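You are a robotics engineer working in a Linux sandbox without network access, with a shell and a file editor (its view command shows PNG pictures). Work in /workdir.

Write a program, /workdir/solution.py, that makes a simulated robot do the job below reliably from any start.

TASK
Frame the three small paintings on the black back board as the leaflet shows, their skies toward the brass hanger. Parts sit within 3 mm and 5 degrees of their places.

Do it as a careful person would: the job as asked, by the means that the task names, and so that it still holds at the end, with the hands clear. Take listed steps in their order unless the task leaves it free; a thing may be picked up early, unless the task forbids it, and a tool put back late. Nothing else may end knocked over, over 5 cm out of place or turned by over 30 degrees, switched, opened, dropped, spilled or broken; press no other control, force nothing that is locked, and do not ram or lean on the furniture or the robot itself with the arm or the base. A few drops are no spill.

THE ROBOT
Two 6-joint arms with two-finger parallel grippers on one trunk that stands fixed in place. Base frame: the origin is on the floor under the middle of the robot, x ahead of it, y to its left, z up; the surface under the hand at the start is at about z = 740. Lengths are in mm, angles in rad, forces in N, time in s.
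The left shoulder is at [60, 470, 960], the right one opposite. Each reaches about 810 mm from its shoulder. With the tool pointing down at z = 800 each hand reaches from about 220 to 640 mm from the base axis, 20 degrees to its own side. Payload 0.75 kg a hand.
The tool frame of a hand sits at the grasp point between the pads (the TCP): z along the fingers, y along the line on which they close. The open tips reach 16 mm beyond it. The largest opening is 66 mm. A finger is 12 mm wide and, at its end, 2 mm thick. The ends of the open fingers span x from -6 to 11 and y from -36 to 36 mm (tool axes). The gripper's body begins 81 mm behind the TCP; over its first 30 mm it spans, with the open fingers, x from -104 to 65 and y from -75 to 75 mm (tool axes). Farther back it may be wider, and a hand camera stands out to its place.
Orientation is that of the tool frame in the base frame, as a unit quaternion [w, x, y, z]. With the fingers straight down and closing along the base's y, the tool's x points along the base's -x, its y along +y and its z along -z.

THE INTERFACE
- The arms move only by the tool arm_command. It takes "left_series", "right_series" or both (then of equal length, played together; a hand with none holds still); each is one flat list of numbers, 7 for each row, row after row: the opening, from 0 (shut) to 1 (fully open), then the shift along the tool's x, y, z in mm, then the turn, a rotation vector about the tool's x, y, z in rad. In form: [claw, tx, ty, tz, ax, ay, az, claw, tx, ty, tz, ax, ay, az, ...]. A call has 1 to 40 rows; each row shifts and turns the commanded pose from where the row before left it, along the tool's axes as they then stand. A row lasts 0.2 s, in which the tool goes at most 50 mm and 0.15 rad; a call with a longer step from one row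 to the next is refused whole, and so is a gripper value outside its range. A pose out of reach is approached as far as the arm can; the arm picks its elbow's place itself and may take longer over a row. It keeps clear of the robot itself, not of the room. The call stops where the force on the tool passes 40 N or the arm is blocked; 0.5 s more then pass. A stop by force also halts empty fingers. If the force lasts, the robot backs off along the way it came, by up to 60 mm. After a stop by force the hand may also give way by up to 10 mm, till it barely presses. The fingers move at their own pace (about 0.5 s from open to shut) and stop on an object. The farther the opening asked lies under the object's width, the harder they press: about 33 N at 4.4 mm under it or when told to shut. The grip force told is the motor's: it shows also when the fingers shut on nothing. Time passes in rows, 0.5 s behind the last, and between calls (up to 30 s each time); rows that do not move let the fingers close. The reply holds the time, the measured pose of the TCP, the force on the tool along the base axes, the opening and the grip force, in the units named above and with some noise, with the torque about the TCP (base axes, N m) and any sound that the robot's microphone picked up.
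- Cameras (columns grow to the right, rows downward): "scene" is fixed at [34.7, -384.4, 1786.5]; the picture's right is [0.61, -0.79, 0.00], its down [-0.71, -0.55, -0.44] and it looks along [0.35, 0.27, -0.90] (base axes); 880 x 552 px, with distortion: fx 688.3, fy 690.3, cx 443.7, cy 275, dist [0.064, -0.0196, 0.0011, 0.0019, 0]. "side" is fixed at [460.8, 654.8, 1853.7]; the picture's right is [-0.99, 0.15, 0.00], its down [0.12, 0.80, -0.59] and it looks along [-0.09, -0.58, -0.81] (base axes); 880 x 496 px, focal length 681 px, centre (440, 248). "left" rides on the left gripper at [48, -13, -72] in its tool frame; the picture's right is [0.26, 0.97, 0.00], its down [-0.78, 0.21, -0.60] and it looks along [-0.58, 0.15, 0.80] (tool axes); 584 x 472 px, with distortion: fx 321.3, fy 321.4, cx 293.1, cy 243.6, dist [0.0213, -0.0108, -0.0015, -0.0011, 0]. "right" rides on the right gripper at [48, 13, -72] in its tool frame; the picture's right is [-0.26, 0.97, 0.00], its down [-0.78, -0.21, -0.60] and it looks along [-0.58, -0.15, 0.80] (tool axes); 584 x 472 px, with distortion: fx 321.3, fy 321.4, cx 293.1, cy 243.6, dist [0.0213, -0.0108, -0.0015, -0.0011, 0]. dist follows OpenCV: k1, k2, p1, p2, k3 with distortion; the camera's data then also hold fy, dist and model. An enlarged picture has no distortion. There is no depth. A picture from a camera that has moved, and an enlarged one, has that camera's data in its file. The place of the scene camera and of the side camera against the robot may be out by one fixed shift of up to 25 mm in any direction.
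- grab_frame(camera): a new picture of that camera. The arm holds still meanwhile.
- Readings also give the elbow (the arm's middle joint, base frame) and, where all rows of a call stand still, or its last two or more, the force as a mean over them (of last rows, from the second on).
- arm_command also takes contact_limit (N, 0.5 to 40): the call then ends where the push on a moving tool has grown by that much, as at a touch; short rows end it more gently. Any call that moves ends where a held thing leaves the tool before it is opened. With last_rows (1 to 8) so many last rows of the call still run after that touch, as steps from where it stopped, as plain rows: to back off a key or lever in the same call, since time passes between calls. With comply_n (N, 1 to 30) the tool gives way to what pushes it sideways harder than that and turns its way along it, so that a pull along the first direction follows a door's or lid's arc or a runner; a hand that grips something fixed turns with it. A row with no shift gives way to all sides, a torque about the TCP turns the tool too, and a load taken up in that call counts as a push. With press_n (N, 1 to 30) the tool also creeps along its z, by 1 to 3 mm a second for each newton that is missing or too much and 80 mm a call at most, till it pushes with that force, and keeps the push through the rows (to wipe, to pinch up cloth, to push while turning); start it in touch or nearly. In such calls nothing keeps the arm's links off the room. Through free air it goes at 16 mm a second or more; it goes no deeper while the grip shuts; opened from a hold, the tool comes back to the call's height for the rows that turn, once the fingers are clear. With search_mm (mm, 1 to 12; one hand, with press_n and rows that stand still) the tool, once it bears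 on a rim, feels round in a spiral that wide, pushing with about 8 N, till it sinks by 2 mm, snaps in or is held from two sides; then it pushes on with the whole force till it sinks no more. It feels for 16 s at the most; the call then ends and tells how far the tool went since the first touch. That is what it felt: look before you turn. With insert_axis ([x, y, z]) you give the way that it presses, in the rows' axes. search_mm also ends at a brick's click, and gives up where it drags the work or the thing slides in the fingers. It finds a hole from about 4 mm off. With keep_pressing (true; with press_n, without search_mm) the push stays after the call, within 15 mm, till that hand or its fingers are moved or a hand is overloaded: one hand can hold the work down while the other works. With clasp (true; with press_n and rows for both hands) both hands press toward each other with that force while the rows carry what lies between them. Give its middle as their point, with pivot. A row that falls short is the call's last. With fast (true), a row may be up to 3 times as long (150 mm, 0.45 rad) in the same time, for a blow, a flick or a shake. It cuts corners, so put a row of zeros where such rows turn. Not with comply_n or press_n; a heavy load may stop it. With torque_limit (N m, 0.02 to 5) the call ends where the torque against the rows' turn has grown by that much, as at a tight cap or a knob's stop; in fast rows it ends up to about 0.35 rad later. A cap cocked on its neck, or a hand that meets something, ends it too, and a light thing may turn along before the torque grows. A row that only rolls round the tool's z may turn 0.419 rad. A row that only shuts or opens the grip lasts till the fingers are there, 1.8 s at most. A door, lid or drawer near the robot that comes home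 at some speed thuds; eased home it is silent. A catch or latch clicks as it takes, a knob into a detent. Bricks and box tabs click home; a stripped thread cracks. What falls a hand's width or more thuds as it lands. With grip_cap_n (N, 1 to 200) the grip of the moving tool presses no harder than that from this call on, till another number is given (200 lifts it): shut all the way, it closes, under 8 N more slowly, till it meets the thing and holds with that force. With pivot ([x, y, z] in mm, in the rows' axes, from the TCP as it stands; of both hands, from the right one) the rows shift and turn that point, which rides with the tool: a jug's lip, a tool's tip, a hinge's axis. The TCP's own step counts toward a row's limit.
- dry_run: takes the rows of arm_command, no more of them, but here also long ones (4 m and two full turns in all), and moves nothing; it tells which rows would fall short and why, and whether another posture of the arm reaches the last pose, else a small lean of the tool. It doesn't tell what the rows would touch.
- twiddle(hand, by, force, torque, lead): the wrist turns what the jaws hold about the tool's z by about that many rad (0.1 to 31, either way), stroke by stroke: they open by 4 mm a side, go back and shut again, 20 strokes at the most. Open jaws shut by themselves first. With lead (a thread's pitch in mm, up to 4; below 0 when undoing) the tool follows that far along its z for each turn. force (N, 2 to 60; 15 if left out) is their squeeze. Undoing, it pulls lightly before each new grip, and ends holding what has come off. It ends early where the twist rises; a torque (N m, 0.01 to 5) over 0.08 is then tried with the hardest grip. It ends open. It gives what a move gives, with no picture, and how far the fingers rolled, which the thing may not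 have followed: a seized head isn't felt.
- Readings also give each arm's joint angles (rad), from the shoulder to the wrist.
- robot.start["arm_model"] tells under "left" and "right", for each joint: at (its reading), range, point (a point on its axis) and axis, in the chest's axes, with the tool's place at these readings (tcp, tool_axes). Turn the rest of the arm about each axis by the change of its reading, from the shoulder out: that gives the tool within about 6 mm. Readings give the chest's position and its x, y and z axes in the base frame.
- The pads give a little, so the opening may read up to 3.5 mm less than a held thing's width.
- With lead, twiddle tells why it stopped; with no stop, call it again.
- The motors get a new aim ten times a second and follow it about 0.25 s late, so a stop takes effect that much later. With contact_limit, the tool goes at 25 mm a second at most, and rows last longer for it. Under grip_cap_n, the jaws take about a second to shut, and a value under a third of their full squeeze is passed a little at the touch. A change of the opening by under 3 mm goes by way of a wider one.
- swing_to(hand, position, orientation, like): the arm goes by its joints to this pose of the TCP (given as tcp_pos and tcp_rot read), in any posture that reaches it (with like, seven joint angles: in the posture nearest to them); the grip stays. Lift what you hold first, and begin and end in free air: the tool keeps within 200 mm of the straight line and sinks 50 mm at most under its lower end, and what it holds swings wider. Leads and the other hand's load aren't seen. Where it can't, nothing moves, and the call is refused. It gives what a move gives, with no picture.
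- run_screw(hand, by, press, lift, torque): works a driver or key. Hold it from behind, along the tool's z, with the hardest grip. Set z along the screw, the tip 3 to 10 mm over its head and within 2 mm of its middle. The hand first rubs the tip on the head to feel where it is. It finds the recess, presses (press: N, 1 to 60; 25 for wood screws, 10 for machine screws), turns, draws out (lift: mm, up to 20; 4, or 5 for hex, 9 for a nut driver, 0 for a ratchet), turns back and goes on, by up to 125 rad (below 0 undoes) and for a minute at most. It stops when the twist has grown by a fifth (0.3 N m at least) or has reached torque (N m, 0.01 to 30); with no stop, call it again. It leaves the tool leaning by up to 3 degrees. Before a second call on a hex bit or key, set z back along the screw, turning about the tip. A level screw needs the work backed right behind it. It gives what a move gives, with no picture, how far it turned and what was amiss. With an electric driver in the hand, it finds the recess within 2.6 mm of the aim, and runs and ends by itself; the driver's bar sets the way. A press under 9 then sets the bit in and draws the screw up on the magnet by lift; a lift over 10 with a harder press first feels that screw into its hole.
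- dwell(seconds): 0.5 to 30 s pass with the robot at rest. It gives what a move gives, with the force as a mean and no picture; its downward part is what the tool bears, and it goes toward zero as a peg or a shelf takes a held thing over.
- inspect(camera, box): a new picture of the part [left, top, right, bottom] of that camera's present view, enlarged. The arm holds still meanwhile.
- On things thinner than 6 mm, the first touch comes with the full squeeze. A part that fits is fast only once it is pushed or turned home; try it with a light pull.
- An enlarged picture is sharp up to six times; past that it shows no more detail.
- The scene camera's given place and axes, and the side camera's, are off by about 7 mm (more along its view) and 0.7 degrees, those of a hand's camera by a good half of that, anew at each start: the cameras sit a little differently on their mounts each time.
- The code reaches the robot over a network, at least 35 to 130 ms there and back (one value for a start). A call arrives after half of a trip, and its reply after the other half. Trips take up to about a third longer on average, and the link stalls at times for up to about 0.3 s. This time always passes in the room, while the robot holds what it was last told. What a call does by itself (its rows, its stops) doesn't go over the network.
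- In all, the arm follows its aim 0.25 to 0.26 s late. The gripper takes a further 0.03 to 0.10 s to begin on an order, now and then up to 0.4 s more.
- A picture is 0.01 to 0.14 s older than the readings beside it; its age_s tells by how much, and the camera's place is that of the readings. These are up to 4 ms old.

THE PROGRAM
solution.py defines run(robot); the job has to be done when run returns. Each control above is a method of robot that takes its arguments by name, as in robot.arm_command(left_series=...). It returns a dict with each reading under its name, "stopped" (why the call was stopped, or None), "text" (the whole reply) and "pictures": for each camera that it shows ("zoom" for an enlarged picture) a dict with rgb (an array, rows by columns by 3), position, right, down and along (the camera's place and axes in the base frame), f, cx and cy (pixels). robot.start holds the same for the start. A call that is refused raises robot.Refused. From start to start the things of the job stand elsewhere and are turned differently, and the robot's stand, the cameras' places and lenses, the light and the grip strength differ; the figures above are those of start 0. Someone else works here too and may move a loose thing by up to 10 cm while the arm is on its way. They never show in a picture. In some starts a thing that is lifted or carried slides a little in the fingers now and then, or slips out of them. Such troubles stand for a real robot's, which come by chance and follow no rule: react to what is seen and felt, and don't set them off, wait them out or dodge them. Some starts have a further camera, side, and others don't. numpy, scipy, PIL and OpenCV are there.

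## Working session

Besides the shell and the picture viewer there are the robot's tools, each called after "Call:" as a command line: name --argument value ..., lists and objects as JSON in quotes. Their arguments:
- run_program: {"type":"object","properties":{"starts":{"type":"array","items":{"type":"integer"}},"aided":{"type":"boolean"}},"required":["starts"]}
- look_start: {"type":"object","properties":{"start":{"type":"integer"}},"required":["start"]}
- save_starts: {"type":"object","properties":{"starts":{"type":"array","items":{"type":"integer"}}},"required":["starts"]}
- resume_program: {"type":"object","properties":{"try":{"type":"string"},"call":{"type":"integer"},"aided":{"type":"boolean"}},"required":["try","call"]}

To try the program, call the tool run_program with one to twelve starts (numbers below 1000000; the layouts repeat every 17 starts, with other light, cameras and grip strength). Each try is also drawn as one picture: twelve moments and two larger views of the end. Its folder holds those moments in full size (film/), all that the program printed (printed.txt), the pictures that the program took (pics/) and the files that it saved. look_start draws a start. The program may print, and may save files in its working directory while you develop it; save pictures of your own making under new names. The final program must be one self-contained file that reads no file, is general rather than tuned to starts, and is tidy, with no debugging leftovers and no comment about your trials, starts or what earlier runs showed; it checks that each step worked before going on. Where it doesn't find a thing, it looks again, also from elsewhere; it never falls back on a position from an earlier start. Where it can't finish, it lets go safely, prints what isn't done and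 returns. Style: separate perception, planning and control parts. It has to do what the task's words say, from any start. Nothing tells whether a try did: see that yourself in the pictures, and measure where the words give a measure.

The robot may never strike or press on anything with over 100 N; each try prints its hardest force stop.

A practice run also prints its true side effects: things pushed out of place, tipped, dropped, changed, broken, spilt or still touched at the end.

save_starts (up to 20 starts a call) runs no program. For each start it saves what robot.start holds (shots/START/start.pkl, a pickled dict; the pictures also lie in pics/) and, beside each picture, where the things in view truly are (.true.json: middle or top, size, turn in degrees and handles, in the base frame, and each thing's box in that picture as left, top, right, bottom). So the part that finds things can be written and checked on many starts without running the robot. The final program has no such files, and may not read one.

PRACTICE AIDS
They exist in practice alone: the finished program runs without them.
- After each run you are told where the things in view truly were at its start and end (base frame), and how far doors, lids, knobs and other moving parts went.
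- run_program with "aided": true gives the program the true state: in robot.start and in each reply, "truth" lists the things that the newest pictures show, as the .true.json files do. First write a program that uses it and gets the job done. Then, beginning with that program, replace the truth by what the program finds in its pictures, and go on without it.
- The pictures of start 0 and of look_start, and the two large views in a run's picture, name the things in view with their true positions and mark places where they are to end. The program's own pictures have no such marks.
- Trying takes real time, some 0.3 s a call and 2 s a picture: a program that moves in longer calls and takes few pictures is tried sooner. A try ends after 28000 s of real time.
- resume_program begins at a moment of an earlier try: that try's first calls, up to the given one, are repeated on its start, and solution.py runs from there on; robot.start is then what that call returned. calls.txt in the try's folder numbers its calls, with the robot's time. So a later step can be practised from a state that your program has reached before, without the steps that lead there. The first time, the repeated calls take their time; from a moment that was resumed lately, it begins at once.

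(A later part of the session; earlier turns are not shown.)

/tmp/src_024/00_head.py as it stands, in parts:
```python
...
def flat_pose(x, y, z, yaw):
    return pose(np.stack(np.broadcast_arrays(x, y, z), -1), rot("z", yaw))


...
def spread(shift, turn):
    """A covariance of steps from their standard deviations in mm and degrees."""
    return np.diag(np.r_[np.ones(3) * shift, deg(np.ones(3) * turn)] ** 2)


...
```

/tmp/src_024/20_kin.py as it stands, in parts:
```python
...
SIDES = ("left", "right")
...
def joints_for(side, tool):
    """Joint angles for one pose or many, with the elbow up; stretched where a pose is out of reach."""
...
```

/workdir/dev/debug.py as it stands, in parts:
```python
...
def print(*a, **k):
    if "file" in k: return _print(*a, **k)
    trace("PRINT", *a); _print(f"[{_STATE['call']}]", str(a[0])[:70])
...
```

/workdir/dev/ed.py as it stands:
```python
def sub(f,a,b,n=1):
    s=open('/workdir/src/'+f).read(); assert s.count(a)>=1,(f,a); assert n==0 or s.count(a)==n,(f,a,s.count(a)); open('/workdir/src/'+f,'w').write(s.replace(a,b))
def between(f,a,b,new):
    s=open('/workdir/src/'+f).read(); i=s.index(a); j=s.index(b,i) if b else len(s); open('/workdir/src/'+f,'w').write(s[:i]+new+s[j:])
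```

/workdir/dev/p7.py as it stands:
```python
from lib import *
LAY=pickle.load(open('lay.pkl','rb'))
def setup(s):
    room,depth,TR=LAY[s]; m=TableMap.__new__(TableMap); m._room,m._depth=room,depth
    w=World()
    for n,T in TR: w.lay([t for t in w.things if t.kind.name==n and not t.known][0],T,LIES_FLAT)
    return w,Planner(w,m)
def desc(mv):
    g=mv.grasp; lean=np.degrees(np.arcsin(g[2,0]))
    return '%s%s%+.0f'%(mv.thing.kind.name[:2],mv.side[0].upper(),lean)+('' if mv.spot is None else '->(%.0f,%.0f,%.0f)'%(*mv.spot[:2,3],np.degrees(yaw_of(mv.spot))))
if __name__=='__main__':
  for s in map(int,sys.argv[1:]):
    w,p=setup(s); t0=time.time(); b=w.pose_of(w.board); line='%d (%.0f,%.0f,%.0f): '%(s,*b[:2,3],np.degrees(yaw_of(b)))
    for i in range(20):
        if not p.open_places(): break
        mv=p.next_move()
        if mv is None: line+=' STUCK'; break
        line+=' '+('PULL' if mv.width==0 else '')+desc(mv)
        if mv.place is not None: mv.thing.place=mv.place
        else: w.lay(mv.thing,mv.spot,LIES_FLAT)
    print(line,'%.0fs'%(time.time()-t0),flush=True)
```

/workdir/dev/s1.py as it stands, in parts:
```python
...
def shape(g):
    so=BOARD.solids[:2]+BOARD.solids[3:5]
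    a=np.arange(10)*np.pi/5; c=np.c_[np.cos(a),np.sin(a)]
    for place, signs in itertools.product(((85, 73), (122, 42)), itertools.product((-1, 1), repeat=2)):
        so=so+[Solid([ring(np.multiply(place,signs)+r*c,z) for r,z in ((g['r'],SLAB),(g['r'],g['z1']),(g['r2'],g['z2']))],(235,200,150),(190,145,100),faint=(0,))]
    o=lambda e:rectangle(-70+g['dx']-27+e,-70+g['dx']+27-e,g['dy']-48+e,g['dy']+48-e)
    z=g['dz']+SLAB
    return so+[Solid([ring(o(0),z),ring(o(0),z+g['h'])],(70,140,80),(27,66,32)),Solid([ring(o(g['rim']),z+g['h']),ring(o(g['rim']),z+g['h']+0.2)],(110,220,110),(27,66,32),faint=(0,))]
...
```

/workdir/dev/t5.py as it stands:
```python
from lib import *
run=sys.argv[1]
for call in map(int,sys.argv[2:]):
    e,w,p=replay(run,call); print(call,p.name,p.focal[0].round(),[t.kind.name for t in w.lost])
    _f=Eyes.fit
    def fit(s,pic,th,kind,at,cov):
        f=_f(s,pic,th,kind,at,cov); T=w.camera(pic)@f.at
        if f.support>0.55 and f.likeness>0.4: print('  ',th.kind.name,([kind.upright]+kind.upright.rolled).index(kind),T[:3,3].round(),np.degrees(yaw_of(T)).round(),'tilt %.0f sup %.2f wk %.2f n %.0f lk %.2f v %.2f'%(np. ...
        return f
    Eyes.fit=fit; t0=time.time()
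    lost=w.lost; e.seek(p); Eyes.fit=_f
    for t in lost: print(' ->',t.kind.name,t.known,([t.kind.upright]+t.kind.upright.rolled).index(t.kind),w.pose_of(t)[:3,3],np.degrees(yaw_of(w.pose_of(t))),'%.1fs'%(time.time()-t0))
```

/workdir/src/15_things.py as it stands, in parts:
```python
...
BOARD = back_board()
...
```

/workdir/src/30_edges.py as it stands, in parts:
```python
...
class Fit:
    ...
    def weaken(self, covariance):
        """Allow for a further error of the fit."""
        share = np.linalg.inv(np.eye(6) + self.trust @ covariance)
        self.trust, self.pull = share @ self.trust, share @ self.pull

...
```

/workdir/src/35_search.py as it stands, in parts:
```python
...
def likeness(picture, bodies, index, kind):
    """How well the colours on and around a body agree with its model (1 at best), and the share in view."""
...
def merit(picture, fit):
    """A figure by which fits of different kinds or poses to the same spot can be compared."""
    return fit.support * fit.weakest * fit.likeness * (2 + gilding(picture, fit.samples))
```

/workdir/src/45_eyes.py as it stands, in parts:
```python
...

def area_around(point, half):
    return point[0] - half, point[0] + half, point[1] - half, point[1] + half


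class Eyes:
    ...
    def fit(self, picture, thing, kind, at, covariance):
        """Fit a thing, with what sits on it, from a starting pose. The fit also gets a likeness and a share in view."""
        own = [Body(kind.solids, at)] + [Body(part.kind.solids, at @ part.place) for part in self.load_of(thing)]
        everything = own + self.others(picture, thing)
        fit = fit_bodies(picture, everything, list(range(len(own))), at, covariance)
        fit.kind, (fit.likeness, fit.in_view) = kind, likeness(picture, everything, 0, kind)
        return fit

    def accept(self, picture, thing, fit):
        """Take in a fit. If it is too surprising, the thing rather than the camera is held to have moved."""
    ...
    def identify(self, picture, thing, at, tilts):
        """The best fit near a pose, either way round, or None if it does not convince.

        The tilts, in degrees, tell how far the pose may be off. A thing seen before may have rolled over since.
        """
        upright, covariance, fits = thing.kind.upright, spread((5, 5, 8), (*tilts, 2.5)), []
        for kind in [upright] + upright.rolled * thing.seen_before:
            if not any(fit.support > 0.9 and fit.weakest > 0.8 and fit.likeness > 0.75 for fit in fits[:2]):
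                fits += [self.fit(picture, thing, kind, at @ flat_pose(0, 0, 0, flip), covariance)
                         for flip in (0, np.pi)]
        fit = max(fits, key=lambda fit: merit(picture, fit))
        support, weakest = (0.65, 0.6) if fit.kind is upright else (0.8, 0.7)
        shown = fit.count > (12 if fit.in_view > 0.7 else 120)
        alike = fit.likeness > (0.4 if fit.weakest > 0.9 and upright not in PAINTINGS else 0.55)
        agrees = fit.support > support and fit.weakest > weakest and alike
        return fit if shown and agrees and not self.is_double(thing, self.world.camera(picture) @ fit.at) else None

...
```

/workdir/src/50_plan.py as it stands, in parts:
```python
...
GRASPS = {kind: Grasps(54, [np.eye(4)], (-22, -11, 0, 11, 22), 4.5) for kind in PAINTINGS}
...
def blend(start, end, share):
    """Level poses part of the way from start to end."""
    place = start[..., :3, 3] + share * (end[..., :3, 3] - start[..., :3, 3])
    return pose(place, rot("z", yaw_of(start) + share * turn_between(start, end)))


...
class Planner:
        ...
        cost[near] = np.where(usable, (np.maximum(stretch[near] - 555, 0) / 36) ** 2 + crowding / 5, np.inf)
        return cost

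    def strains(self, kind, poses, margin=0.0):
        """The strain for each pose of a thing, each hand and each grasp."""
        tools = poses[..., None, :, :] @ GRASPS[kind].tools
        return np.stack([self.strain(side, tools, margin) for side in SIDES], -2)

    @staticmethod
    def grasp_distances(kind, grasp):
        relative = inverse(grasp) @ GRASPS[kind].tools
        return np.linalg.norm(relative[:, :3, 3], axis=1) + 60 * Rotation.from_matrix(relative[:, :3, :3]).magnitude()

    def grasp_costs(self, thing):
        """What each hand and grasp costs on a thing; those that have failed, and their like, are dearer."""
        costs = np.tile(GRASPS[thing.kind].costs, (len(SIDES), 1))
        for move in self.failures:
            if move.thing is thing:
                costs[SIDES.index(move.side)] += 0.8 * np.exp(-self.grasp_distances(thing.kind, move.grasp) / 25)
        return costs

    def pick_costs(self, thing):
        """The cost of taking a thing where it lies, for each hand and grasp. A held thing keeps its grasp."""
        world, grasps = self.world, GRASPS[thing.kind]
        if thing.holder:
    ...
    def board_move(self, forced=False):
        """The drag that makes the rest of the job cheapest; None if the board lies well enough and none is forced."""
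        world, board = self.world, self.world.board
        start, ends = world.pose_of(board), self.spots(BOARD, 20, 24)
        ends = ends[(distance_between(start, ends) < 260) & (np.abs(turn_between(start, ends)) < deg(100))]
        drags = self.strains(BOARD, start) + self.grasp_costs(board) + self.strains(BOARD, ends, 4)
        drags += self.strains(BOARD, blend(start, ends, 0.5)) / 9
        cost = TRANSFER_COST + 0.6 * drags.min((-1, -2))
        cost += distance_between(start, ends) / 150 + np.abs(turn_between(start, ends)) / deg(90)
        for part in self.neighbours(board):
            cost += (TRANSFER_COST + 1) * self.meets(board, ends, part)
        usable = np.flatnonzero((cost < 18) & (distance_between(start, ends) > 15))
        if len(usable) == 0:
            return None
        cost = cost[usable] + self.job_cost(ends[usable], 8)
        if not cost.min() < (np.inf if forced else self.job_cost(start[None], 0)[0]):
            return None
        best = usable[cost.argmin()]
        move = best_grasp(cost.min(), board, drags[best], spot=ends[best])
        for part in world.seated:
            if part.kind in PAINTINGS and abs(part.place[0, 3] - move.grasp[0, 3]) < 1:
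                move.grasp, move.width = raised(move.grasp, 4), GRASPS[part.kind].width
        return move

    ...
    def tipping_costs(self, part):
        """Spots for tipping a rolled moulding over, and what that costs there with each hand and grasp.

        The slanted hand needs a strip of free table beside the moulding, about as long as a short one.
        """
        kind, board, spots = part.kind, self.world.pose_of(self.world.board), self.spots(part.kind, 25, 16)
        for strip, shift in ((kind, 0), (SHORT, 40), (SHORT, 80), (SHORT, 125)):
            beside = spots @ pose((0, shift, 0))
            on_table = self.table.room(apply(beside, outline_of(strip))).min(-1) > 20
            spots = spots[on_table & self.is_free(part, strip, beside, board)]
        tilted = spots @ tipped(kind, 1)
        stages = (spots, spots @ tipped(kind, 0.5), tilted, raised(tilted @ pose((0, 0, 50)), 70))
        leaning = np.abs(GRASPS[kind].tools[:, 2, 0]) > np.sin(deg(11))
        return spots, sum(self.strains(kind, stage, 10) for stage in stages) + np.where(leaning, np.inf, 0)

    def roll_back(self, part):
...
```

```bash
cd /workdir/runs/031_start75; python3 - <<'E'
import cv2,numpy as np
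a=cv2.imread('pics/784_zoom.png'); print(a.shape)
b=cv2.imread('fit_733.jpg'); print(b.shape)
c=cv2.resize(a[200:380,150:740],None,fx=2.5,fy=2.5,interpolation=cv2.INTER_CUBIC)
s=b.shape[1]/a.shape[1]
d=cv2.resize(b[int(200*s):int(380*s),int(150*s):int(740*s)],(c.shape[1],c.shape[0]),interpolation=cv2.INTER_CUBIC)
cv2.imwrite('/tmp/m.png',np.vstack([c,d]))
E
cd /workdir/dev; cat debug.py | head -120
```

```text
(548, 880, 3)
(548, 880, 3)


# ---------------- development only ----------------
import pickle, time, traceback
np.set_printoptions(precision=2, suppress=True, linewidth=220)
_CAP = 1100; MOST_SETBACKS = 8
_LOG = open("log.txt", "w"); _STATE = {"call": 0, "pic": 0, "truth": [], "t": 0}
def trace(*a):
    if a and a[0] in ("down", "push"): a = (a[0], a[1], a[2] * [1, 1, 1, 57.3, 57.3, 57.3])
    print(f"[{_STATE['call']}]", *a, file=_LOG, flush=True)
class _Robot:
    def __init__(s, r): s.r = r; s.start = r.start; s.Refused = r.Refused; _STATE["truth"] = r.start.get("truth", [])
    def __getattr__(s, n):
        def f(**k):
            if _STATE["call"] > _CAP: raise RuntimeError("call cap")
            _STATE["call"] += 1; rep = getattr(s.r, n)(**k)
            if rep.get("stopped"): trace("STOPPED", rep["stopped"], rep["text"][:300])
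            elif n == "arm_command" and not rep["text"].startswith("t:"): trace("TEXT", rep["text"].split("\nt:")[0][:200])
            if "truth" in rep and rep.get("pictures"): _STATE["truth"] = rep["truth"]
            if rep.get("pictures"): _STATE["pic"] += 1
            return rep
        return f
def _truth(thing, at):
    best = None
    for tr in _STATE["truth"]:
        n = tr["name"].replace(" frame", "")
        if n != thing.kind.name: continue
        T = flat_pose(*tr["centre"][:2], tr["foot_top_z"][0], deg(tr["yaw"]))
        T = T @ pose((0, -13, 0)) if thing.kind is BOARD else T @ flat_pose(0, 0, 0, deg(90)) if thing.kind in PAINTINGS else T
        d = difference(T, at) * [1, 1, 1, 57.3, 57.3, 57.3]
        if best is None or np.linalg.norm(d[:3]) < np.linalg.norm(best[:3]): best = d
    return "" if best is None else f"err {best.round(1)}"
_fit, _accept, _follow, _do, _cal = Eyes.fit, Eyes.accept, Arm.follow, Job.do, Eyes.calibrate
_SNAPS = {}
def _snap(eyes, picture):
    w = eyes.world; places = [p for step in STEPS for _, p in step]
    _SNAPS[_STATE["call"]] = dict(k=getattr(picture, "k", _STATE["pic"]), name=picture.name, gains=dict(eyes.gains), value=list(w.value.values()), cov=np.float32(w.covariance), joints=dict(w.read_joints), opening=dict(w.opening), truth=_STATE["truth"],
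        things=[(t.known, t.holder, None if t.place is None else [p is t.place for p in places].index(True)) for t in w.things], rolled=[([t.kind.upright] + t.kind.upright.rolled).index(t.kind) for t in w.things])
_prep = Eyes.prepare
def _dprep(s, picture):
    picture.k = _STATE["pic"]; picture = _prep(s, picture); _snap(s, picture); return picture
Eyes.prepare = _dprep
def _dfit(s, picture, thing, kind, at, cov):
    if not hasattr(picture, "fits"): picture.fits = []; picture.call = _STATE["call"]; _snap(s, picture)
    f = _fit(s, picture, thing, kind, at, cov)
    picture.fits.append(f)
    trace(f"  fit {picture.name} {thing.kind.name[:5]}{'' if kind is kind.upright else '@%d' % kind.upright.rolled.index(kind)}{'*' if thing.holder else ''} sup {f.support:.2f} wk {f.weakest:.2f} n {f.count:.0f} lk {f.likeness:.2f} v {f.in_view:.2f} d", difference(at, f.at) * [1, 1, 1, 57.3, 57.3, 57.3])
    im = picture.raw[:, :, ::-1].copy()
    for g in picture.fits:
        if g.samples is None: continue
        e = g.samples
        for p, a in zip(picture.distort(e.pixels + e.normal * (e.found * e.agrees)[:, None]), e.agrees):
            cv2.circle(im, tuple(int(v) for v in np.rint((p - 0.5) * 16)), 18, (0, 255, 0) if a else (0, 0, 255), -1, cv2.LINE_AA, 4)
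    cv2.imwrite(f"fit_{picture.call:03d}.jpg", im)
    return f
def _daccept(s, picture, thing, fit):
    m = s.world.surprise(picture, thing, fit); _accept(s, picture, thing, fit)
    r = s.world.rows[thing]
    trace(f"     surprise {m:.0f} sd", np.sqrt(np.diag(s.world.covariance[r, r])) * [1, 1, 1, 57.3, 57.3, 57.3], _truth(thing, s.world.pose_of(thing)))
def _dfollow(s, tools, free=True):
    q0 = s.joints; _follow(s, tools, free); T = np.asarray(tools)[-1]; g = s.world.joints_to_read(s.side, T)
    trace(f"  mv {s.side[0]} n{len(tools)} to", T[:3, 3].round(), "miss", (s.tool - T)[:3, 3].round(1), "dq", np.round(1000 * (g - q0)).astype(int), "e", np.round(1000 * (s.joints - g), 1))
_creep, _nudge = Arm.creep, Arm.nudge
def _dcreep(s, goal, held=np.eye(4), *a, **k):
    hist = []
    def note():
        e = difference(goal, s.tool @ held); v = goal[:3, :3] @ e[:3] if goal[2, 2] < 0.99 else e[:3]
        hist.append(f"{v[0]:.1f},{v[1]:.1f},{v[2]:.1f}/{1000 * e[5]:.0f}")
    def nudge(a, b): _nudge(s, a, b); note()
    note(); s.nudge = nudge
    try: ok = _creep(s, goal, held, *a, **k)
    finally: del s.nudge
    trace("  creep", (s.tool @ held)[2, 3] < goal[2, 3] + 1, len(hist) - 1, "z", goal[2, 3].round(), " ".join(hist)); return ok
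Arm.creep = _dcreep
def _ddo(s, mv):
    trace("MOVE", mv.thing.kind.name, mv.side, f"lean {np.degrees(np.arcsin(mv.grasp[2, 0])):.0f} off {mv.grasp[0, 3]:.0f} cost {mv.cost:.1f}", "place" if mv.spot is None else (mv.spot[:2, 3], np.degrees(yaw_of(mv.spot)).round()))
    _do(s, mv)
def _dcal(s, picture):
    ok = _cal(s, picture); trace("  mount", picture.name, ok, difference(CAMERA_MOUNT[picture.name], s.world.value[picture.name]) * [1, 1, 1, 57.3, 57.3, 57.3], "joints", np.round(1000 * s.world.value["joints", picture.name])); return ok
_seat = Eyes.check_seat
def _dseat(s, picture, part):
    wanted = s.world.expect(picture, s.world.board)[0] @ part.place
    ok = _seat(s, picture, part); f = picture.fits[-1]
    trace("  SEAT", picture.name, part.kind.name, ok, "shift %.1f" % (f.apparent_shift(wanted) if f.samples is not None else -1)); return ok
Eyes.check_seat = _dseat
_print = print
def print(*a, **k):
    if "file" in k: return _print(*a, **k)
    trace("PRINT", *a); _print(f"[{_STATE['call']}]", str(a[0])[:70])
Eyes.fit, Eyes.accept, Arm.follow, Job.do, Eyes.calibrate = _dfit, _daccept, _dfollow, _ddo, _dcal
_run = run
def run(robot):
    t0 = time.time()
    try: _run(_Robot(robot))
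    except Exception:
        trace(traceback.format_exc()); print(traceback.format_exc()[-70:])
    pickle.dump(_SNAPS, open("snaps.pkl", "wb"))
    trace("real time", time.time() - t0, "cpu", time.process_time())
```

View /tmp/m.png

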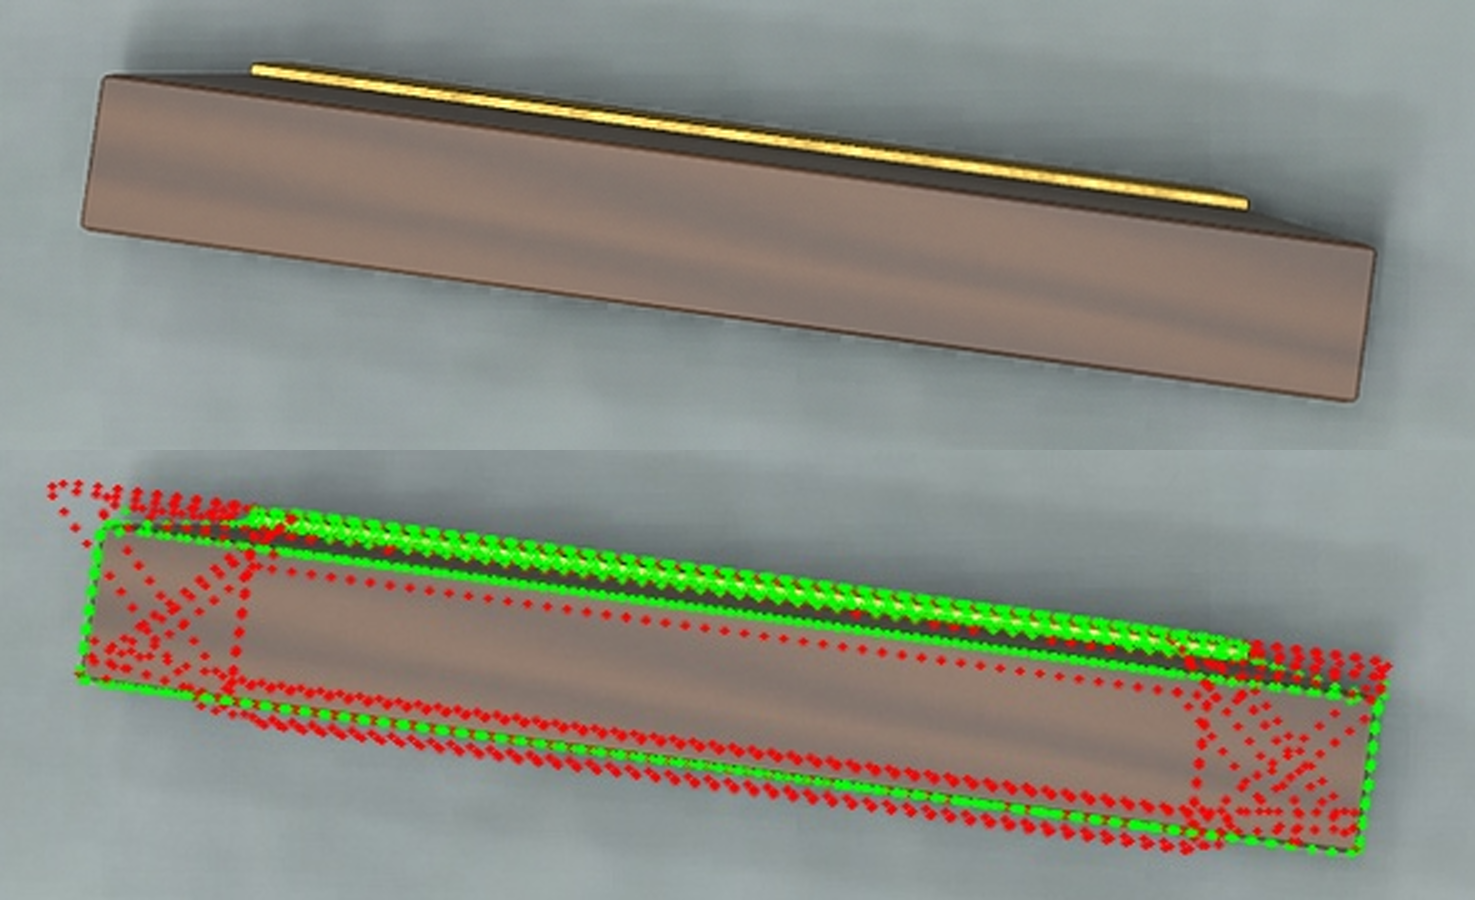

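```bash
cd /workdir/dev && cat t9.py | head -40; cat /tmp/R | head -3 | cut -c1-400; wc /tmp/t9_new.txt; python3 - <<'E'
from ed import *
sub('45_eyes.py','''        fit.kind, (fit.likeness, fit.in_view) = kind, likeness(picture, everything, 0, kind)
''','''        fit.kind, (fit.likeness, fit.in_view) = kind, likeness(picture, everything, 0, kind)
        if kind is not kind.upright:
            fit.weaken(ROUGH_SHAPE)
''')
sub('45_eyes.py','''

def area_around''','''ROUGH_SHAPE = spread((0.3, 0.3, 1), (4, 1.5, 0.1))


def area_around''')
sub('45_eyes.py','''        upright, covariance, fits = thing.kind.upright, spread((5, 5, 8), (*tilts, 2.5)), []
        for kind in [upright] + upright.rolled * thing.seen_before:
            if not any(fit.support > 0.9 and fit.weakest > 0.8 and fit.likeness > 0.75 for fit in fits[:2]):
                fits += [self.fit(picture, thing, kind, at @ flat_pose(0, 0, 0, flip), covariance)
                         for flip in (0, np.pi)]
        fit = max(fits, key=lambda fit: merit(picture, fit))
''','''        def both_ways(kind, start):
            covariance = spread((5, 5, 8), (*tilts, 2.5))
            return [self.fit(picture, thing, kind, start @ flat_pose(0, 0, 0, flip), covariance) for flip in (0, np.pi)]

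        def best_of(fits):
            return max(fits, key=lambda fit: merit(picture, fit))

        upright = thing.kind.upright
        fit = best_of(both_ways(upright, at))
        if thing.seen_before and not (fit.support > 0.9 and fit.weakest > 0.8 and fit.likeness > 0.75):
            fit = best_of([fit] + [other for kind in upright.rolled for other in both_ways(kind, at)])
            fit = best_of([fit] + both_ways(fit.kind, fit.at))
''')
sub('50_plan.py','''    @staticmethod
    def grasp_distances''','''    @staticmethod
    def unwinding(kind, starts, ends):
        """For each pose, hand and grasp, inf if the wrist would meet its stop between a thing's start and end."""
        rolls = [np.stack([joints_for(side, poses[..., None, :, :] @ GRASPS[kind].tools)[..., 5] for side in SIDES], -2)
                 for poses in (starts, ends)]
        return np.where(np.abs(rolls[1] - rolls[0]) > np.pi, np.inf, 0)

    @staticmethod
    def grasp_distances''')
sub('50_plan.py','''        drags += self.strains(BOARD, blend(start, ends, 0.5)) / 9
''','''        drags += self.strains(BOARD, blend(start, ends, 0.5)) / 9 + self.unwinding(BOARD, start, ends)
''')
sub('50_plan.py','''        return spots, sum(self.strains(kind, stage, 10) for stage in stages) + np.where(leaning, np.inf, 0)
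''','''        costs = sum(self.strains(kind, stage, 10) for stage in stages) + self.unwinding(kind, spots, tilted)
        return spots, costs + np.where(leaning, np.inf, 0)
''')
E
sed -n 1,12p ../src/45_eyes.py; python3 t5.py 031_start75 601 613 649 690 733 835 930 1063
```

```text
# t9.py RUN.. : replay every search for a lost part (after the first survey) in its zoomed picture, print what is found
from lib import *
import re
for run in sys.argv[1:]:
    S=snaps(run); log=open(run_dir(run)+'/log.txt').read()
    calls=sorted(S)
    for i,c in enumerate(calls):
        sn=S[c]
        lost=[k for k,(kn,h,p) in enumerate(sn['things']) if not kn]
        if c<17 or not lost or sn['name'] not in ('scene','side'): continue
        prev=S[calls[i-1]]
        if prev['name']==sn['name'] and [t[0] for t in prev['things']]==[t[0] for t in sn['things']] and not (i>1 and S[calls[i-2]]['name']!=sn['name'] and False):
            pass
        e,w,p=replay(run,c)
        if p.focal[0]<900 or f'[{c}]   fit' not in log: continue
        names=re.findall(rf'\[{c}\]   fit \w+ (\w+)',log)
        if len(names)<2 or not any(t.kind.name.startswith(names[0]) for t in w.lost) or f'[{c}]   SEAT' in log: continue
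        th=[t for t in w.lost if t.kind.name.startswith(names[0])][0]
        before=f'[{c}]      surprise' in log
        cam=w.camera(p); mid=cam[:3,3]+cam[:3,:3]@p.rays(np.array([[p.width/2,p.height/2]]))[0]*(TABLE+10-cam[2,3])/(cam[:3,:3]@p.rays(np.array([[p.width/2,p.height/2]]))[0])[2]
        ok=e.find(p,th,area_around(mid,25))
        if ok or before:
            T=w.pose_of(th); tr=[(np.linalg.norm(np.array(t['centre'][:2])-T[:2,3]),t['foot_top_z']) for t in sn['truth'] if t['name'].replace(' frame','')==th.kind.name]
            print(run,c,p.name,th.kind.name,'was',before,'now',ok,([th.kind.upright]+th.kind.upright.rolled).index(th.kind),T[:3,3].round(),'tilt %.0f'%np.degrees(tilt_of(T)),'truth',min(tr) if tr else None,flush=True)
024_start38 024_start39 024_start40 024_start41 027_start43 027_start46 028_start44 028_start45 028_start48 028_start49 029_start59 029_start67 029_start70 030_start55 030_start56 030_start61
  42  817 5724 /tmp/t9_new.txt

WORK_AREA = (212, 830, -760, 540)
SEATED_WITHIN = 1.3
BOARD_WIDTHS = (spread(0.7, 0.5), spread((7, 7, 0.7), (0.5, 0.5, 4)))
PART_WIDTHS = (spread(0.7, 0.5), spread((7, 7, 2), (2, 2, 4)))
GRIP_WIDTHS = (spread(0.3, 0.3), spread((5, 1, 3), (1, 5, 1)), spread((14, 1.5, 7), (2, 12, 2)))
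ROUGH_SHAPE = spread((0.3, 0.3, 1), (4, 1.5, 0.1))


def area_around(point, half):
    return point[0] - half, point[0] + half, point[1] - half, point[1] + half

601 scene 3236.0 ['short moulding']
   short moulding 1 [ 409. -177.  766.] 161.0 tilt 1 sup 0.88 wk 0.56 n 227 lk 0.45 v 1.00
   short moulding 2 [ 409. -176.  742.] -19.0 tilt 2 sup 0.97 wk 0.97 n 127 lk 0.59 v 1.00
   short moulding 2 [ 409. -176.  743.] 161.0 tilt 3 sup 0.96 wk 0.96 n 192 lk 0.58 v 1.00
   short moulding 3 [ 409. -175.  720.] -19.0 tilt 1 sup 0.71 wk 0.24 n 109 lk 0.56 v 1.00
   short moulding 3 [ 413. -180.  704.] 161.0 tilt 3 sup 0.58 wk 0.10 n 96 lk 0.49 v 1.00
   short moulding 2 [ 409. -176.  743.] 161.0 tilt 3 sup 0.95 wk 0.95 n 192 lk 0.58 v 1.00
   short moulding 2 [ 409. -176.  742.] -19.0 tilt 2 sup 0.96 wk 0.96 n 126 lk 0.59 v 1.00
   short moulding 1 [ 407. -176.  789.] 161.0 tilt 1 sup 0.88 wk 0.30 n 230 lk 0.62 v 1.00
   short moulding 2 [ 406. -177.  757.] -19.0 tilt 11 sup 0.57 wk 0.54 n 113 lk 0.58 v 1.00
   short moulding 2 [ 408. -178.  740.] 161.0 tilt 4 sup 0.91 wk 0.87 n 46 lk 0.53 v 1.00
   short moulding 3 [ 410. -172.  756.] -19.0 tilt 11 sup 0.69 wk 0.19 n 123 lk 0.70 v 1.00
   short moulding 3 [ 408. -170.  743.] 161.0 tilt 19 sup 0.62 wk 0.11 n 103 lk 0.51 v 1.00
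   short moulding 2 [ 408. -178.  741.] 161.0 tilt 4 sup 0.90 wk 0.86 n 46 lk 0.54 v 1.00
   short moulding 2 [ 411. -178.  755.] -19.0 tilt 10 sup 0.57 wk 0.55 n 114 lk 0.58 v 1.00
 -> short moulding True 2 [ 408.85 -176.19  740.01] 160.95896777064328 2.3s
613 scene 3236.0 ['short moulding']
   short moulding 1 [ 409. -177.  766.] 161.0 tilt 1 sup 0.88 wk 0.56 n 227 lk 0.44 v 1.00
   short moulding 2 [ 409. -176.  742.] -19.0 tilt 2 sup 0.96 wk 0.96 n 123 lk 0.59 v 1.00
   short moulding 2 [ 409. -176.  743.] 161.0 tilt 3 sup 0.97 wk 0.96 n 192 lk 0.58 v 1.00
   short moulding 3 [ 412. -177.  719.] -19.0 tilt 1 sup 0.68 wk 0.22 n 109 lk 0.57 v 1.00
   short moulding 3 [ 414. -180.  704.] 161.0 tilt 3 sup 0.61 wk 0.23 n 97 lk 0.49 v 1.00
   short moulding 2 [ 409. -176.  743.] 161.0 tilt 3 sup 0.95 wk 0.95 n 192 lk 0.58 v 1.00
   short moulding 2 [ 409. -176.  742.] -19.0 tilt 2 sup 0.96 wk 0.96 n 126 lk 0.59 v 1.00
 -> short moulding True 2 [ 408.85 -176.21  740.  ] 160.95421431282907 1.1s
649 scene 3139.0 ['short moulding']
   short moulding 1 [ 240. -307.  742.] 89.0 tilt 2 sup 0.73 wk 0.07 n 126 lk 0.76 v 0.61
   short moulding 0 [ 374. -314.  737.] 157.0 tilt 3 sup 0.86 wk 0.86 n 149 lk 0.45 v 1.00
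   short moulding 2 [ 370. -296.  842.] -23.0 tilt 3 sup 0.74 wk 0.11 n 157 lk 0.56 v 1.00
   short moulding 3 [ 374. -314.  737.] 157.0 tilt 2 sup 0.95 wk 0.95 n 186 lk 0.52 v 1.00
   short moulding 3 [ 374. -314.  737.] 157.0 tilt 2 sup 0.96 wk 0.96 n 187 lk 0.52 v 1.00
 -> short moulding True 3 [ 374.38 -313.03  739.99] 156.8270010186863 2.1s
690 scene 3225.0 ['short moulding']
   short moulding 0 [ 365. -302.  738.] -179.0 tilt 3 sup 0.75 wk 0.75 n 161 lk 0.52 v 1.00
   short moulding 0 [ 365. -301.  745.] 1.0 tilt 5 sup 0.57 wk 0.06 n 112 lk 0.44 v 1.00
   short moulding 2 [ 362. -300.  739.] 1.0 tilt 4 sup 0.76 wk 0.12 n 105 lk 0.63 v 1.00
   short moulding 3 [ 366. -301.  743.] -179.0 tilt 0 sup 1.00 wk 1.00 n 92 lk 0.64 v 1.00
   short moulding 3 [ 366. -301.  743.] -179.0 tilt 1 sup 1.00 wk 1.00 n 92 lk 0.64 v 1.00
 -> short moulding True 3 [ 365.52 -300.92  740.  ] -179.19874620371485 1.2s
733 scene 3227.0 ['short moulding']
   short moulding 0 [ 366. -330.  742.] -179.0 tilt 1 sup 0.68 wk 0.20 n 121 lk 0.40 v 1.00
   short moulding 0 [ 366. -327.  750.] 1.0 tilt 1 sup 0.57 wk 0.07 n 119 lk 0.41 v 1.00
   short moulding 2 [ 366. -327.  747.] -179.0 tilt 2 sup 1.00 wk 0.96 n 214 lk 0.86 v 1.00
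   short moulding 2 [ 366. -328.  745.] 1.0 tilt 1 sup 0.94 wk 0.94 n 191 lk 0.56 v 1.00
   short moulding 3 [ 365. -320.  795.] -179.0 tilt 0 sup 0.74 wk 0.11 n 153 lk 0.65 v 1.00
   short moulding 2 [ 367. -327.  749.] -178.0 tilt 4 sup 1.00 wk 0.96 n 215 lk 0.86 v 1.00
   short moulding 2 [ 367. -328.  748.] 1.0 tilt 3 sup 0.95 wk 0.95 n 193 lk 0.56 v 1.00
 -> short moulding True 2 [ 365.99 -328.23  740.01] -178.58708156483914 1.2s
835 scene 3227.0 ['short moulding']
   short moulding 1 [ 239. -333.  740.] 89.0 tilt 2 sup 0.62 wk 0.05 n 127 lk 0.65 v 0.78
   short moulding 0 [ 366. -330.  754.] -2.0 tilt 1 sup 0.58 wk 0.06 n 120 lk 0.40 v 1.00
   short moulding 2 [ 365. -332.  744.] -1.0 tilt 1 sup 0.94 wk 0.94 n 191 lk 0.56 v 1.00
   short moulding 2 [ 365. -331.  746.] 179.0 tilt 2 sup 1.00 wk 0.96 n 214 lk 0.86 v 1.00
   short moulding 3 [ 366. -322.  798.] 178.0 tilt 0 sup 0.74 wk 0.11 n 154 lk 0.65 v 1.00
   short moulding 2 [ 366. -330.  749.] 179.0 tilt 4 sup 1.00 wk 0.96 n 214 lk 0.86 v 1.00
   short moulding 2 [ 366. -332.  747.] -1.0 tilt 3 sup 0.94 wk 0.94 n 191 lk 0.56 v 1.00
 -> short moulding True 2 [ 365.22 -331.9   740.02] 179.00630160674422 2.4s
930 scene 3250.0 ['short moulding']
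   short moulding 2 [ 364. -334.  747.] 179.0 tilt 2 sup 1.00 wk 0.96 n 216 lk 0.86 v 1.00
   short moulding 2 [ 364. -335.  745.] -1.0 tilt 1 sup 0.94 wk 0.94 n 193 lk 0.56 v 1.00
   short moulding 3 [ 363. -325.  799.] 179.0 tilt 0 sup 0.74 wk 0.11 n 155 lk 0.65 v 1.00
   short moulding 2 [ 365. -333.  750.] 180.0 tilt 4 sup 1.00 wk 0.96 n 216 lk 0.86 v 1.00
   short moulding 2 [ 365. -334.  748.] -0.0 tilt 3 sup 0.96 wk 0.95 n 196 lk 0.56 v 1.00
 -> short moulding True 2 [ 363.99 -334.91  740.01] 179.6271757858676 1.4s
1063 scene 3230.0 ['short moulding']
   short moulding 1 [ 239. -357.  742.] 89.0 tilt 2 sup 0.65 wk 0.06 n 125 lk 0.68 v 0.69
   short moulding 0 [ 366. -351.  746.] 2.0 tilt 2 sup 0.98 wk 0.97 n 201 lk 0.80 v 1.00
 -> short moulding True 0 [ 365.57 -352.36  740.01] 1.4472030817173653 1.4s
```

```bash
cd /workdir/dev && (timeout 560 python3 t9.py $(cat /tmp/R) > /tmp/t9_new2.txt &) ; timeout 560 python3 p7.py $(seq 17 33) 2>&1 | tail -40 | cut -c1-220; sleep 20; diff /tmp/t9_new.txt /tmp/t9_new2.txt | cut -c1-170
```

```text
17 (421,-138,-70):  foL+0->(365,40,23) foR+10 laL+0->(365,40,-158) laR+10 fiL+18->(365,40,-158) fiR+10 loR+0 loR+0 shR+0 shR+0 16s
18 (497,-87,-5):  baR+0->(460,-40,60) fiL+10 laL-18 foL+18->(315,140,90) foR+25 loR+0 loR-10 shR+0 shR+0->(315,40,-90) shL-10 10s
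19 (435,-130,-90):  laR+0 fiL+0->(265,40,90) fiR+0 foL+0->(290,40,45) foR+0 loR+0 loR+0 shR+0 PULLshR-20->(511,-167,101) shR+10 6s
20 (515,6,-172):  loL+0->(315,240,-90) baL+12->(400,0,180) fiL+0 laL-10 foL+18 loL+0 loR+0 shR+0 shR+25 19s
21 (519,-79,-112):  loR+0->(340,-385,-90) baR+0->(360,-80,-90) foL+0 laL+18 fiL+10->(315,140,-90) fiR+25 loR+0 loR+0 shR+0 shR+10 14s
22 (544,-167,22):  baR+0->(460,-200,0) laL+0->(390,90,-158) laR+18 foL+10->(390,90,23) foR+18 fiL+18->(390,90,23) fiR+18 loR+0 loR+18 shR+0 shR+10 12s
23 (509,-47,-85):  baR+12->(480,20,-105) foL-10 laL+10 fiL+25 loL+0 loR+18 shR+0 shR+0->(340,15,68) shL+0 8s
24 (528,-23,-97):  loR+0->(290,-310,90) baR+12->(440,0,-120) foL-10 laL-10 fiL+18 loR-10 loR+10 shR+0 shR-10->(340,90,68) shL+0 19s
25 (515,-70,-85):  loR+0->(290,-260,-90) baR+0->(400,-20,180) fiL+0 laL+10 foL+18 loR+0 loR-10 shR+0 shR-18 13s
26 (479,-100,-97):  loR+0->(290,-260,-67) baR+0->(380,0,0) foL+0 laL+0 fiL-10 loR+0 loR+0->(340,-460,135) loR-18 shR+0 shR+18 17s
27 (499,-87,-86):  baR+0->(460,-100,-90) laL+0->(315,140,90) laR+25 foL+0->(465,140,-135) foL+25 PULLfiL-30->(598,274,24) fiL+0->(390,115,45) fiR+25 loR+0 loR+10 shR+0 shR+18 13s
28 (506,-137,15):  baR+0->(460,-180,-15) laL+0->(390,15,-90) laR+10 foL+0->(390,15,-90) foR+10 PULLfiL-15->(499,146,-150) fiL+0->(390,15,90) fiR+10 loR+0 loR+0 shR+0 shR+0 13s
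29 (467,2,5):  loR+0->(265,-260,-90) baR+0->(360,-20,0) laL+0 foL+10 fiL+10 loR+0 loR+10 shR+0 shR+18 17s
30 (521,-10,-178):  laL+0->(340,290,0) baL+12->(400,100,105) laL+0 fiL+0 foL+10 loL-10 loR+10 shR+10 shR+0->(340,-110,-67) shL-18 13s
31 (576,-31,-8):  shR-10->(615,-460,23) baR+22->(520,-220,-15) laL+10->(465,15,90) laR+18 PULLfiL-25->(587,335,112) fiL+10->(465,15,90) fiR+18 PULLfoL-30->(589,310,66) foL+10->(465,40,68) foR+18 loR+0 loR+0 shR+0 shR+10 
32 (479,-41,-75):  loR+0->(565,-310,-113) baR-12->(400,-40,0) foL-10 laL+10 fiL+25 loR+0 loR+10 shR+0 shR+18 11s
33 (462,-90,-75):  loR+0->(265,-260,90) baR+0->(360,-20,0) foL+0 laL+0 fiL+10 loR+0 loR+10 shR+0 shR+10 14s
2,3c2,3
< 024_start38 630 scene short moulding was False now True 2 [ 513. -284.  764.] tilt 4 truth (np.float64(6.420387059863466), [740.0, 762.0])
< 024_start38 711 scene short moulding was False now True 2 [ 513. -284.  763.] tilt 4 truth (np.float64(5.791484497974337), [740.0, 762.0])
---
> 024_start38 630 scene short moulding was False now True 2 [ 521. -284.  740.] tilt 0 truth (np.float64(2.330324328436525), [740.0, 762.0])
> 024_start38 711 scene short moulding was False now True 2 [ 521. -284.  740.] tilt 0 truth (np.float64(2.5190836538802404), [740.0, 762.0])
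6,7c6,7
< 027_start43 70 scene short moulding was True now True 2 [ 480. -385.  762.] tilt 3 truth (np.float64(16.13562635899271), [740.0, 762.0])
< 027_start43 113 scene short moulding was True now True 1 [ 514. -446.  740.] tilt 0 truth (np.float64(7.071856638412352), [740.0, 762.0])
---
> 027_start43 70 scene short moulding was True now True 2 [ 487. -389.  740.] tilt 0 truth (np.float64(8.907344493325526), [740.0, 762.0])
> 027_start43 113 scene short moulding was True now True 1 [ 514. -445.  740.] tilt 0 truth (np.float64(7.428551452998946), [740.0, 762.0])
10,12c10,12
< 027_start46 69 scene short moulding was True now True 2 [ 412. -536.  740.] tilt 0 truth (np.float64(3.10032336047458), [740.0, 762.0])
< 027_start46 110 scene short moulding was True now True 1 [ 448. -175.  740.] tilt 0 truth (np.float64(2.8473915669611265), [740.0, 762.0])
< 027_start46 153 scene long moulding was True now True 1 [ 490. -379.  740.] tilt 0 truth (np.float64(1.2292966472637845), [740.0, 762.0])
---
> 027_start46 69 scene short moulding was True now True 2 [ 411. -536.  740.] tilt 0 truth (np.float64(3.6111967124475446), [740.0, 762.0])
> 027_start46 110 scene short moulding was True now True 1 [ 448. -174.  740.] tilt 0 truth (np.float64(3.052316466852011), [740.0, 762.0])
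> 027_start46 153 scene long moulding was True now True 1 [ 490. -379.  740.] tilt 0 truth (np.float64(1.4244509875298192), [740.0, 762.0])
18c18
< 028_start44 345 scene field painting was True now True 0 [312.  64. 740.] tilt 0 truth (np.float64(0.5264798985116778), [740.0, 770.0])
---
> 028_start44 345 scene field painting was True now True 0 [311.  67. 722.] tilt 4 truth (np.float64(2.6993654664806774), [740.0, 770.0])
25c25
< 028_start49 48 scene long moulding was True now False 0 [313.   1. 740.] tilt 0 truth (np.float64(95.63588864366461), [740.0, 761.0])
---
> 028_start49 48 scene long moulding was True now True 3 [300.  95. 740.] tilt 0 truth (np.float64(2.151239276372362), [740.0, 761.0])
29c29
< 029_start67 526 scene short moulding was True now True 1 [507. 125. 740.] tilt 0 truth (np.float64(5.526621706782009), [740.0, 762.0])
---
> 029_start67 526 scene short moulding was True now True 1 [507. 125. 740.] tilt 0 truth (np.float64(5.928943179813776), [740.0, 762.0])
37c37
< 030_start56 589 side short moulding was False now True 0 [ 520. -335.  740.] tilt 0 truth (np.float64(6.931118688388216), [740.0, 761.0])
---
> 030_start56 589 side short moulding was False now True 0 [ 519. -335.  740.] tilt 0 truth (np.float64(7.373443241816513), [740.0, 761.0])
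39a40
> 030_start61 21 scene long moulding was False now True 0 [342. -79. 740.] tilt 0 truth (np.float64(1.0457845362882712), [740.0, 761.0])
```

```bash
cd /workdir && cat src/00_head.py src/10_shapes.py src/37_table.py; cat dev/build.py; awk 'length>120{print FILENAME": "FNR": "length}' src/*.py; grep -n "tilt_of" src/*.py
```

```text
"""Frame the triptych: three paintings onto the back board, then the long and the short mouldings.

Sections: geometry and shapes, kinematics, perception, planning, control, the job.
Lengths are in mm and angles in rad. Poses are 4 x 4 matrices in the base frame unless named otherwise.
"""
import itertools

import cv2
import numpy as np
from scipy.fft import irfft2, next_fast_len, rfft2
from scipy.ndimage import gaussian_filter1d, maximum_filter1d
from scipy.optimize import linprog
from scipy.spatial.transform import Rotation

deg = np.radians


# ======================================================================================================
# Geometry
# ======================================================================================================

def rot(axis, angle):
    """The rotation about an axis, for one angle or an array of them."""
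    c, s = np.cos(angle), np.sin(angle)
    i, j = {"x": (1, 2), "y": (2, 0), "z": (0, 1)}[axis]
    matrix = np.tile(np.eye(3), (*np.shape(angle), 1, 1))
    matrix[..., i, i], matrix[..., i, j], matrix[..., j, i], matrix[..., j, j] = c, -s, s, c
    return matrix


def pose(position=(0, 0, 0), rotation=np.eye(3)):
    matrix = np.tile(np.eye(4), (*np.shape(position)[:-1], 1, 1))
    matrix[..., :3, 3], matrix[..., :3, :3] = position, rotation
    return matrix


def flat_pose(x, y, z, yaw):
    return pose(np.stack(np.broadcast_arrays(x, y, z), -1), rot("z", yaw))


def inverse(matrix):
    back = np.swapaxes(matrix[..., :3, :3], -1, -2)
    return pose(-(back @ matrix[..., :3, 3:])[..., 0], back)


def apply(matrix, points):
    """Points carried by a pose. With many poses, the points form a list and each pose carries all of them."""
    shift = matrix[:3, 3] if matrix.ndim == 2 else matrix[..., None, :3, 3]
    return np.asarray(points, float) @ np.swapaxes(matrix[..., :3, :3], -1, -2) + shift


def yaw_of(matrix):
    return np.arctan2(matrix[..., 1, 0] - matrix[..., 0, 1], matrix[..., 0, 0] + matrix[..., 1, 1])


def tilt_of(matrix):
    return np.arccos(np.clip(matrix[2, 2], -1, 1))


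def wrap(angle):
    return (angle + np.pi) % (2 * np.pi) - np.pi


def nudged(matrix, step):
    """The pose moved by step = (shift, rotation vector), both along its own axes."""
    return matrix @ pose(step[:3], Rotation.from_rotvec(step[3:]).as_matrix())


def difference(start, end):
    """The step that nudges start into end."""
    relative = inverse(start) @ end
    return np.r_[relative[:3, 3], Rotation.from_matrix(relative[:3, :3]).as_rotvec()]


def adjoint(matrix):
    """Turns a step along a pose's own axes into the same motion along the axes in which the pose is given."""
    turn = matrix[:3, :3]
    return np.block([[turn, np.cross(matrix[:3, 3], turn.T).T], [np.zeros((3, 3)), turn]])


def spread(shift, turn):
    """A covariance of steps from their standard deviations in mm and degrees."""
    return np.diag(np.r_[np.ones(3) * shift, deg(np.ones(3) * turn)] ** 2)


def flattened(matrix, z):
    return flat_pose(matrix[0, 3], matrix[1, 3], z, yaw_of(matrix))


def raised(matrix, height):
    return pose((0, 0, height)) @ matrix


def rectangle(x0, x1, y0, y1):
    return np.array([(x0, y0), (x1, y0), (x1, y1), (x0, y1)], float)


def ring(outline, z):
    return np.c_[outline, np.full(len(outline), float(z))]


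class Solid:
    """A convex solid through stacked rings of corners, with the colours that its faces roughly show.

    The rings listed as faint lie in shade or between like colours, so their edges are not looked for.
    """

    def __init__(self, rings, top, side=None, paint=None, faint=()):
        rings = np.array(rings, float)
        levels, count = rings.shape[:2]
        faces = [rings[0], rings[-1]]
        faces += [rings[[k, k, k + 1, k + 1], [i, (i + 1) % count, (i + 1) % count, i]]
                  for k in range(levels - 1) for i in range(count)]
        centres = np.array([face.mean(0) for face in faces])
        normals = np.array([np.cross(face, np.roll(face, -1, 0)).sum(0) for face in faces])
        normals /= np.linalg.norm(normals, axis=1, keepdims=True)
        self.corners = rings.reshape(-1, 3)
        normals *= np.sign(((centres - self.corners.mean(0)) * normals).sum(1))[:, None]
        self.normals, self.offsets = normals, (normals * centres).sum(1)
        lit = np.clip(normals[:, 2:], 0, 1)
        self.colours = lit * np.array(top) + (1 - lit) * np.array(0.5 * np.array(top) if side is None else side)
        self.paint = paint
        edges, self.edge_faces = [], []
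        for k, i in itertools.product(range(levels), range(count)):
            if k not in faint:
                edges.append(rings[k, [i, (i + 1) % count]])
                below, above = 2 + (k - 1) * count + i, 2 + k * count + i
                self.edge_faces.append((below if k else 0, above if k < levels - 1 else 1))
            if k < levels - 1:
                edges.append(rings[[k, k + 1], i])
                self.edge_faces.append((2 + k * count + (i - 1) % count, 2 + k * count + i))
        self.edges, self.edge_faces = np.array(edges), np.array(self.edge_faces)

    def cast(self, origin, rays):
        """Distance along each ray to the solid (inf for a miss) and the face that it enters."""
        slope = rays @ self.normals.T
        slope[np.abs(slope) < 1e-9] = 1e-9
        distance = (self.offsets - self.normals @ origin) / slope
        entering = np.where(slope < 0, distance, -np.inf)
        face = entering.argmax(1)
        near = entering[np.arange(len(rays)), face]
        hit = (near > 0) & (near < np.where(slope > 0, distance, np.inf).min(1))
        return np.where(hit, near, np.inf), face

    def colour_at(self, faces, points):
        colours = self.colours[faces]
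        if self.paint is not None:
            colours = np.where((faces == 1)[:, None], self.paint(points), colours)
        return colours


def box_distance(points, half):
    """How far points lie outside a rectangle around the origin of their frame."""
    return np.linalg.norm(np.maximum(np.abs(points[..., :2]) - half, 0), axis=-1)


def disc(radius):
    return cv2.getStructuringElement(cv2.MORPH_ELLIPSE, (2 * int(radius / CELL) + 1,) * 2)


class TableMap:
    """Where things can be laid down, and where something unknown and perhaps tall stands on the table."""

    XS, YS = np.arange(120, 960, CELL), np.arange(-900, 700, CELL)

    def __init__(self, picture, camera, things):
        """The things are pairs of a kind and a pose; the table between them is taken to be free."""
        colours, seen = top_view(picture, inverse(camera) @ pose((0, 0, TABLE)), self.XS, self.YS)
        points = plane_points(np.eye(4), self.XS, self.YS)
        gap = np.min([box_distance(apply(inverse(at), points), kind.bounds) for kind, at in things], 0)
        between = self._hull(gap == 0)
        free = cv2.morphologyEx(np.uint8(self._plain(colours, gap) & seen | between), cv2.MORPH_OPEN, disc(22))
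        labels = cv2.connectedComponents(free, connectivity=4)[1]
        free = np.isin(labels, labels[between & (free > 0)])
        rows, columns = np.nonzero(free)
        behind = np.zeros_like(free)
        behind[rows, columns], behind[rows, -1] = True, True
        tall = cv2.erode(np.uint8(self._hull(behind)), disc(30)) & ~free
        self._room, self._depth = (CELL * cv2.distanceTransform(np.uint8(mask), cv2.DIST_L2, 5) for mask in (free, tall))

    @staticmethod
    def _hull(mask):
        return cv2.fillConvexPoly(np.zeros(mask.shape, np.uint8), cv2.convexHull(cv2.findNonZero(np.uint8(mask))), 1) > 0

    @staticmethod
    def _plain(colours, gap):
        """Where the view shows neither edges nor colour, apart from known things and small stains."""
        edges = cv2.morphologyEx(np.log(colours + 20), cv2.MORPH_GRADIENT, np.ones((3, 3), np.uint8)).max(-1)
        odd = ((edges > 0.075) | (np.ptp(colours, axis=-1) > 0.16 * colours.mean(-1))) & (gap > 20)
        _, labels, boxes, _ = cv2.connectedComponentsWithStats(np.uint8(odd))
        return ~odd | (boxes[:, 2:4].max(1) * CELL < 56)[labels]

    def _look_up(self, table, points):
        index = [np.clip(np.rint((points[..., k] - axis[0]) / CELL).astype(int), 0, len(axis) - 1)
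                 for k, axis in enumerate((self.XS, self.YS))]
        return table[index[1], index[0]]

    def room(self, points):
        """The distance from points to the border of the free table."""
        return self._look_up(self._room, points)

    def intrusion(self, points):
        """How far points reach into the space of unknown things, which may lean back as a standing card does."""
        return np.maximum(self._look_up(self._depth, points) - 0.2 * (points[..., 2] - TABLE), 0)
import glob,sys
s=''.join(open(f).read() for f in sorted(glob.glob('/workdir/src/*.py')))
for extra in sys.argv[1:]: s+=open('/workdir/dev/'+extra+'.py').read()
open('/workdir/solution.py','w').write(s); compile(s,'solution.py','exec'); print(len(s.splitlines()),'lines')
import os,runpy; os.makedirs('/tmp/chk',exist_ok=True); os.chdir('/tmp/chk'); assert 'run' in runpy.run_path('/workdir/solution.py')
src/30_edges.py: 212: 127
src/37_table.py: 29: 121
src/37_table.py: 33: 121
src/60_control.py: 82: 124
src/70_job.py: 82: 124
src/70_job.py: 165: 123
src/00_head.py:56:def tilt_of(matrix):
```

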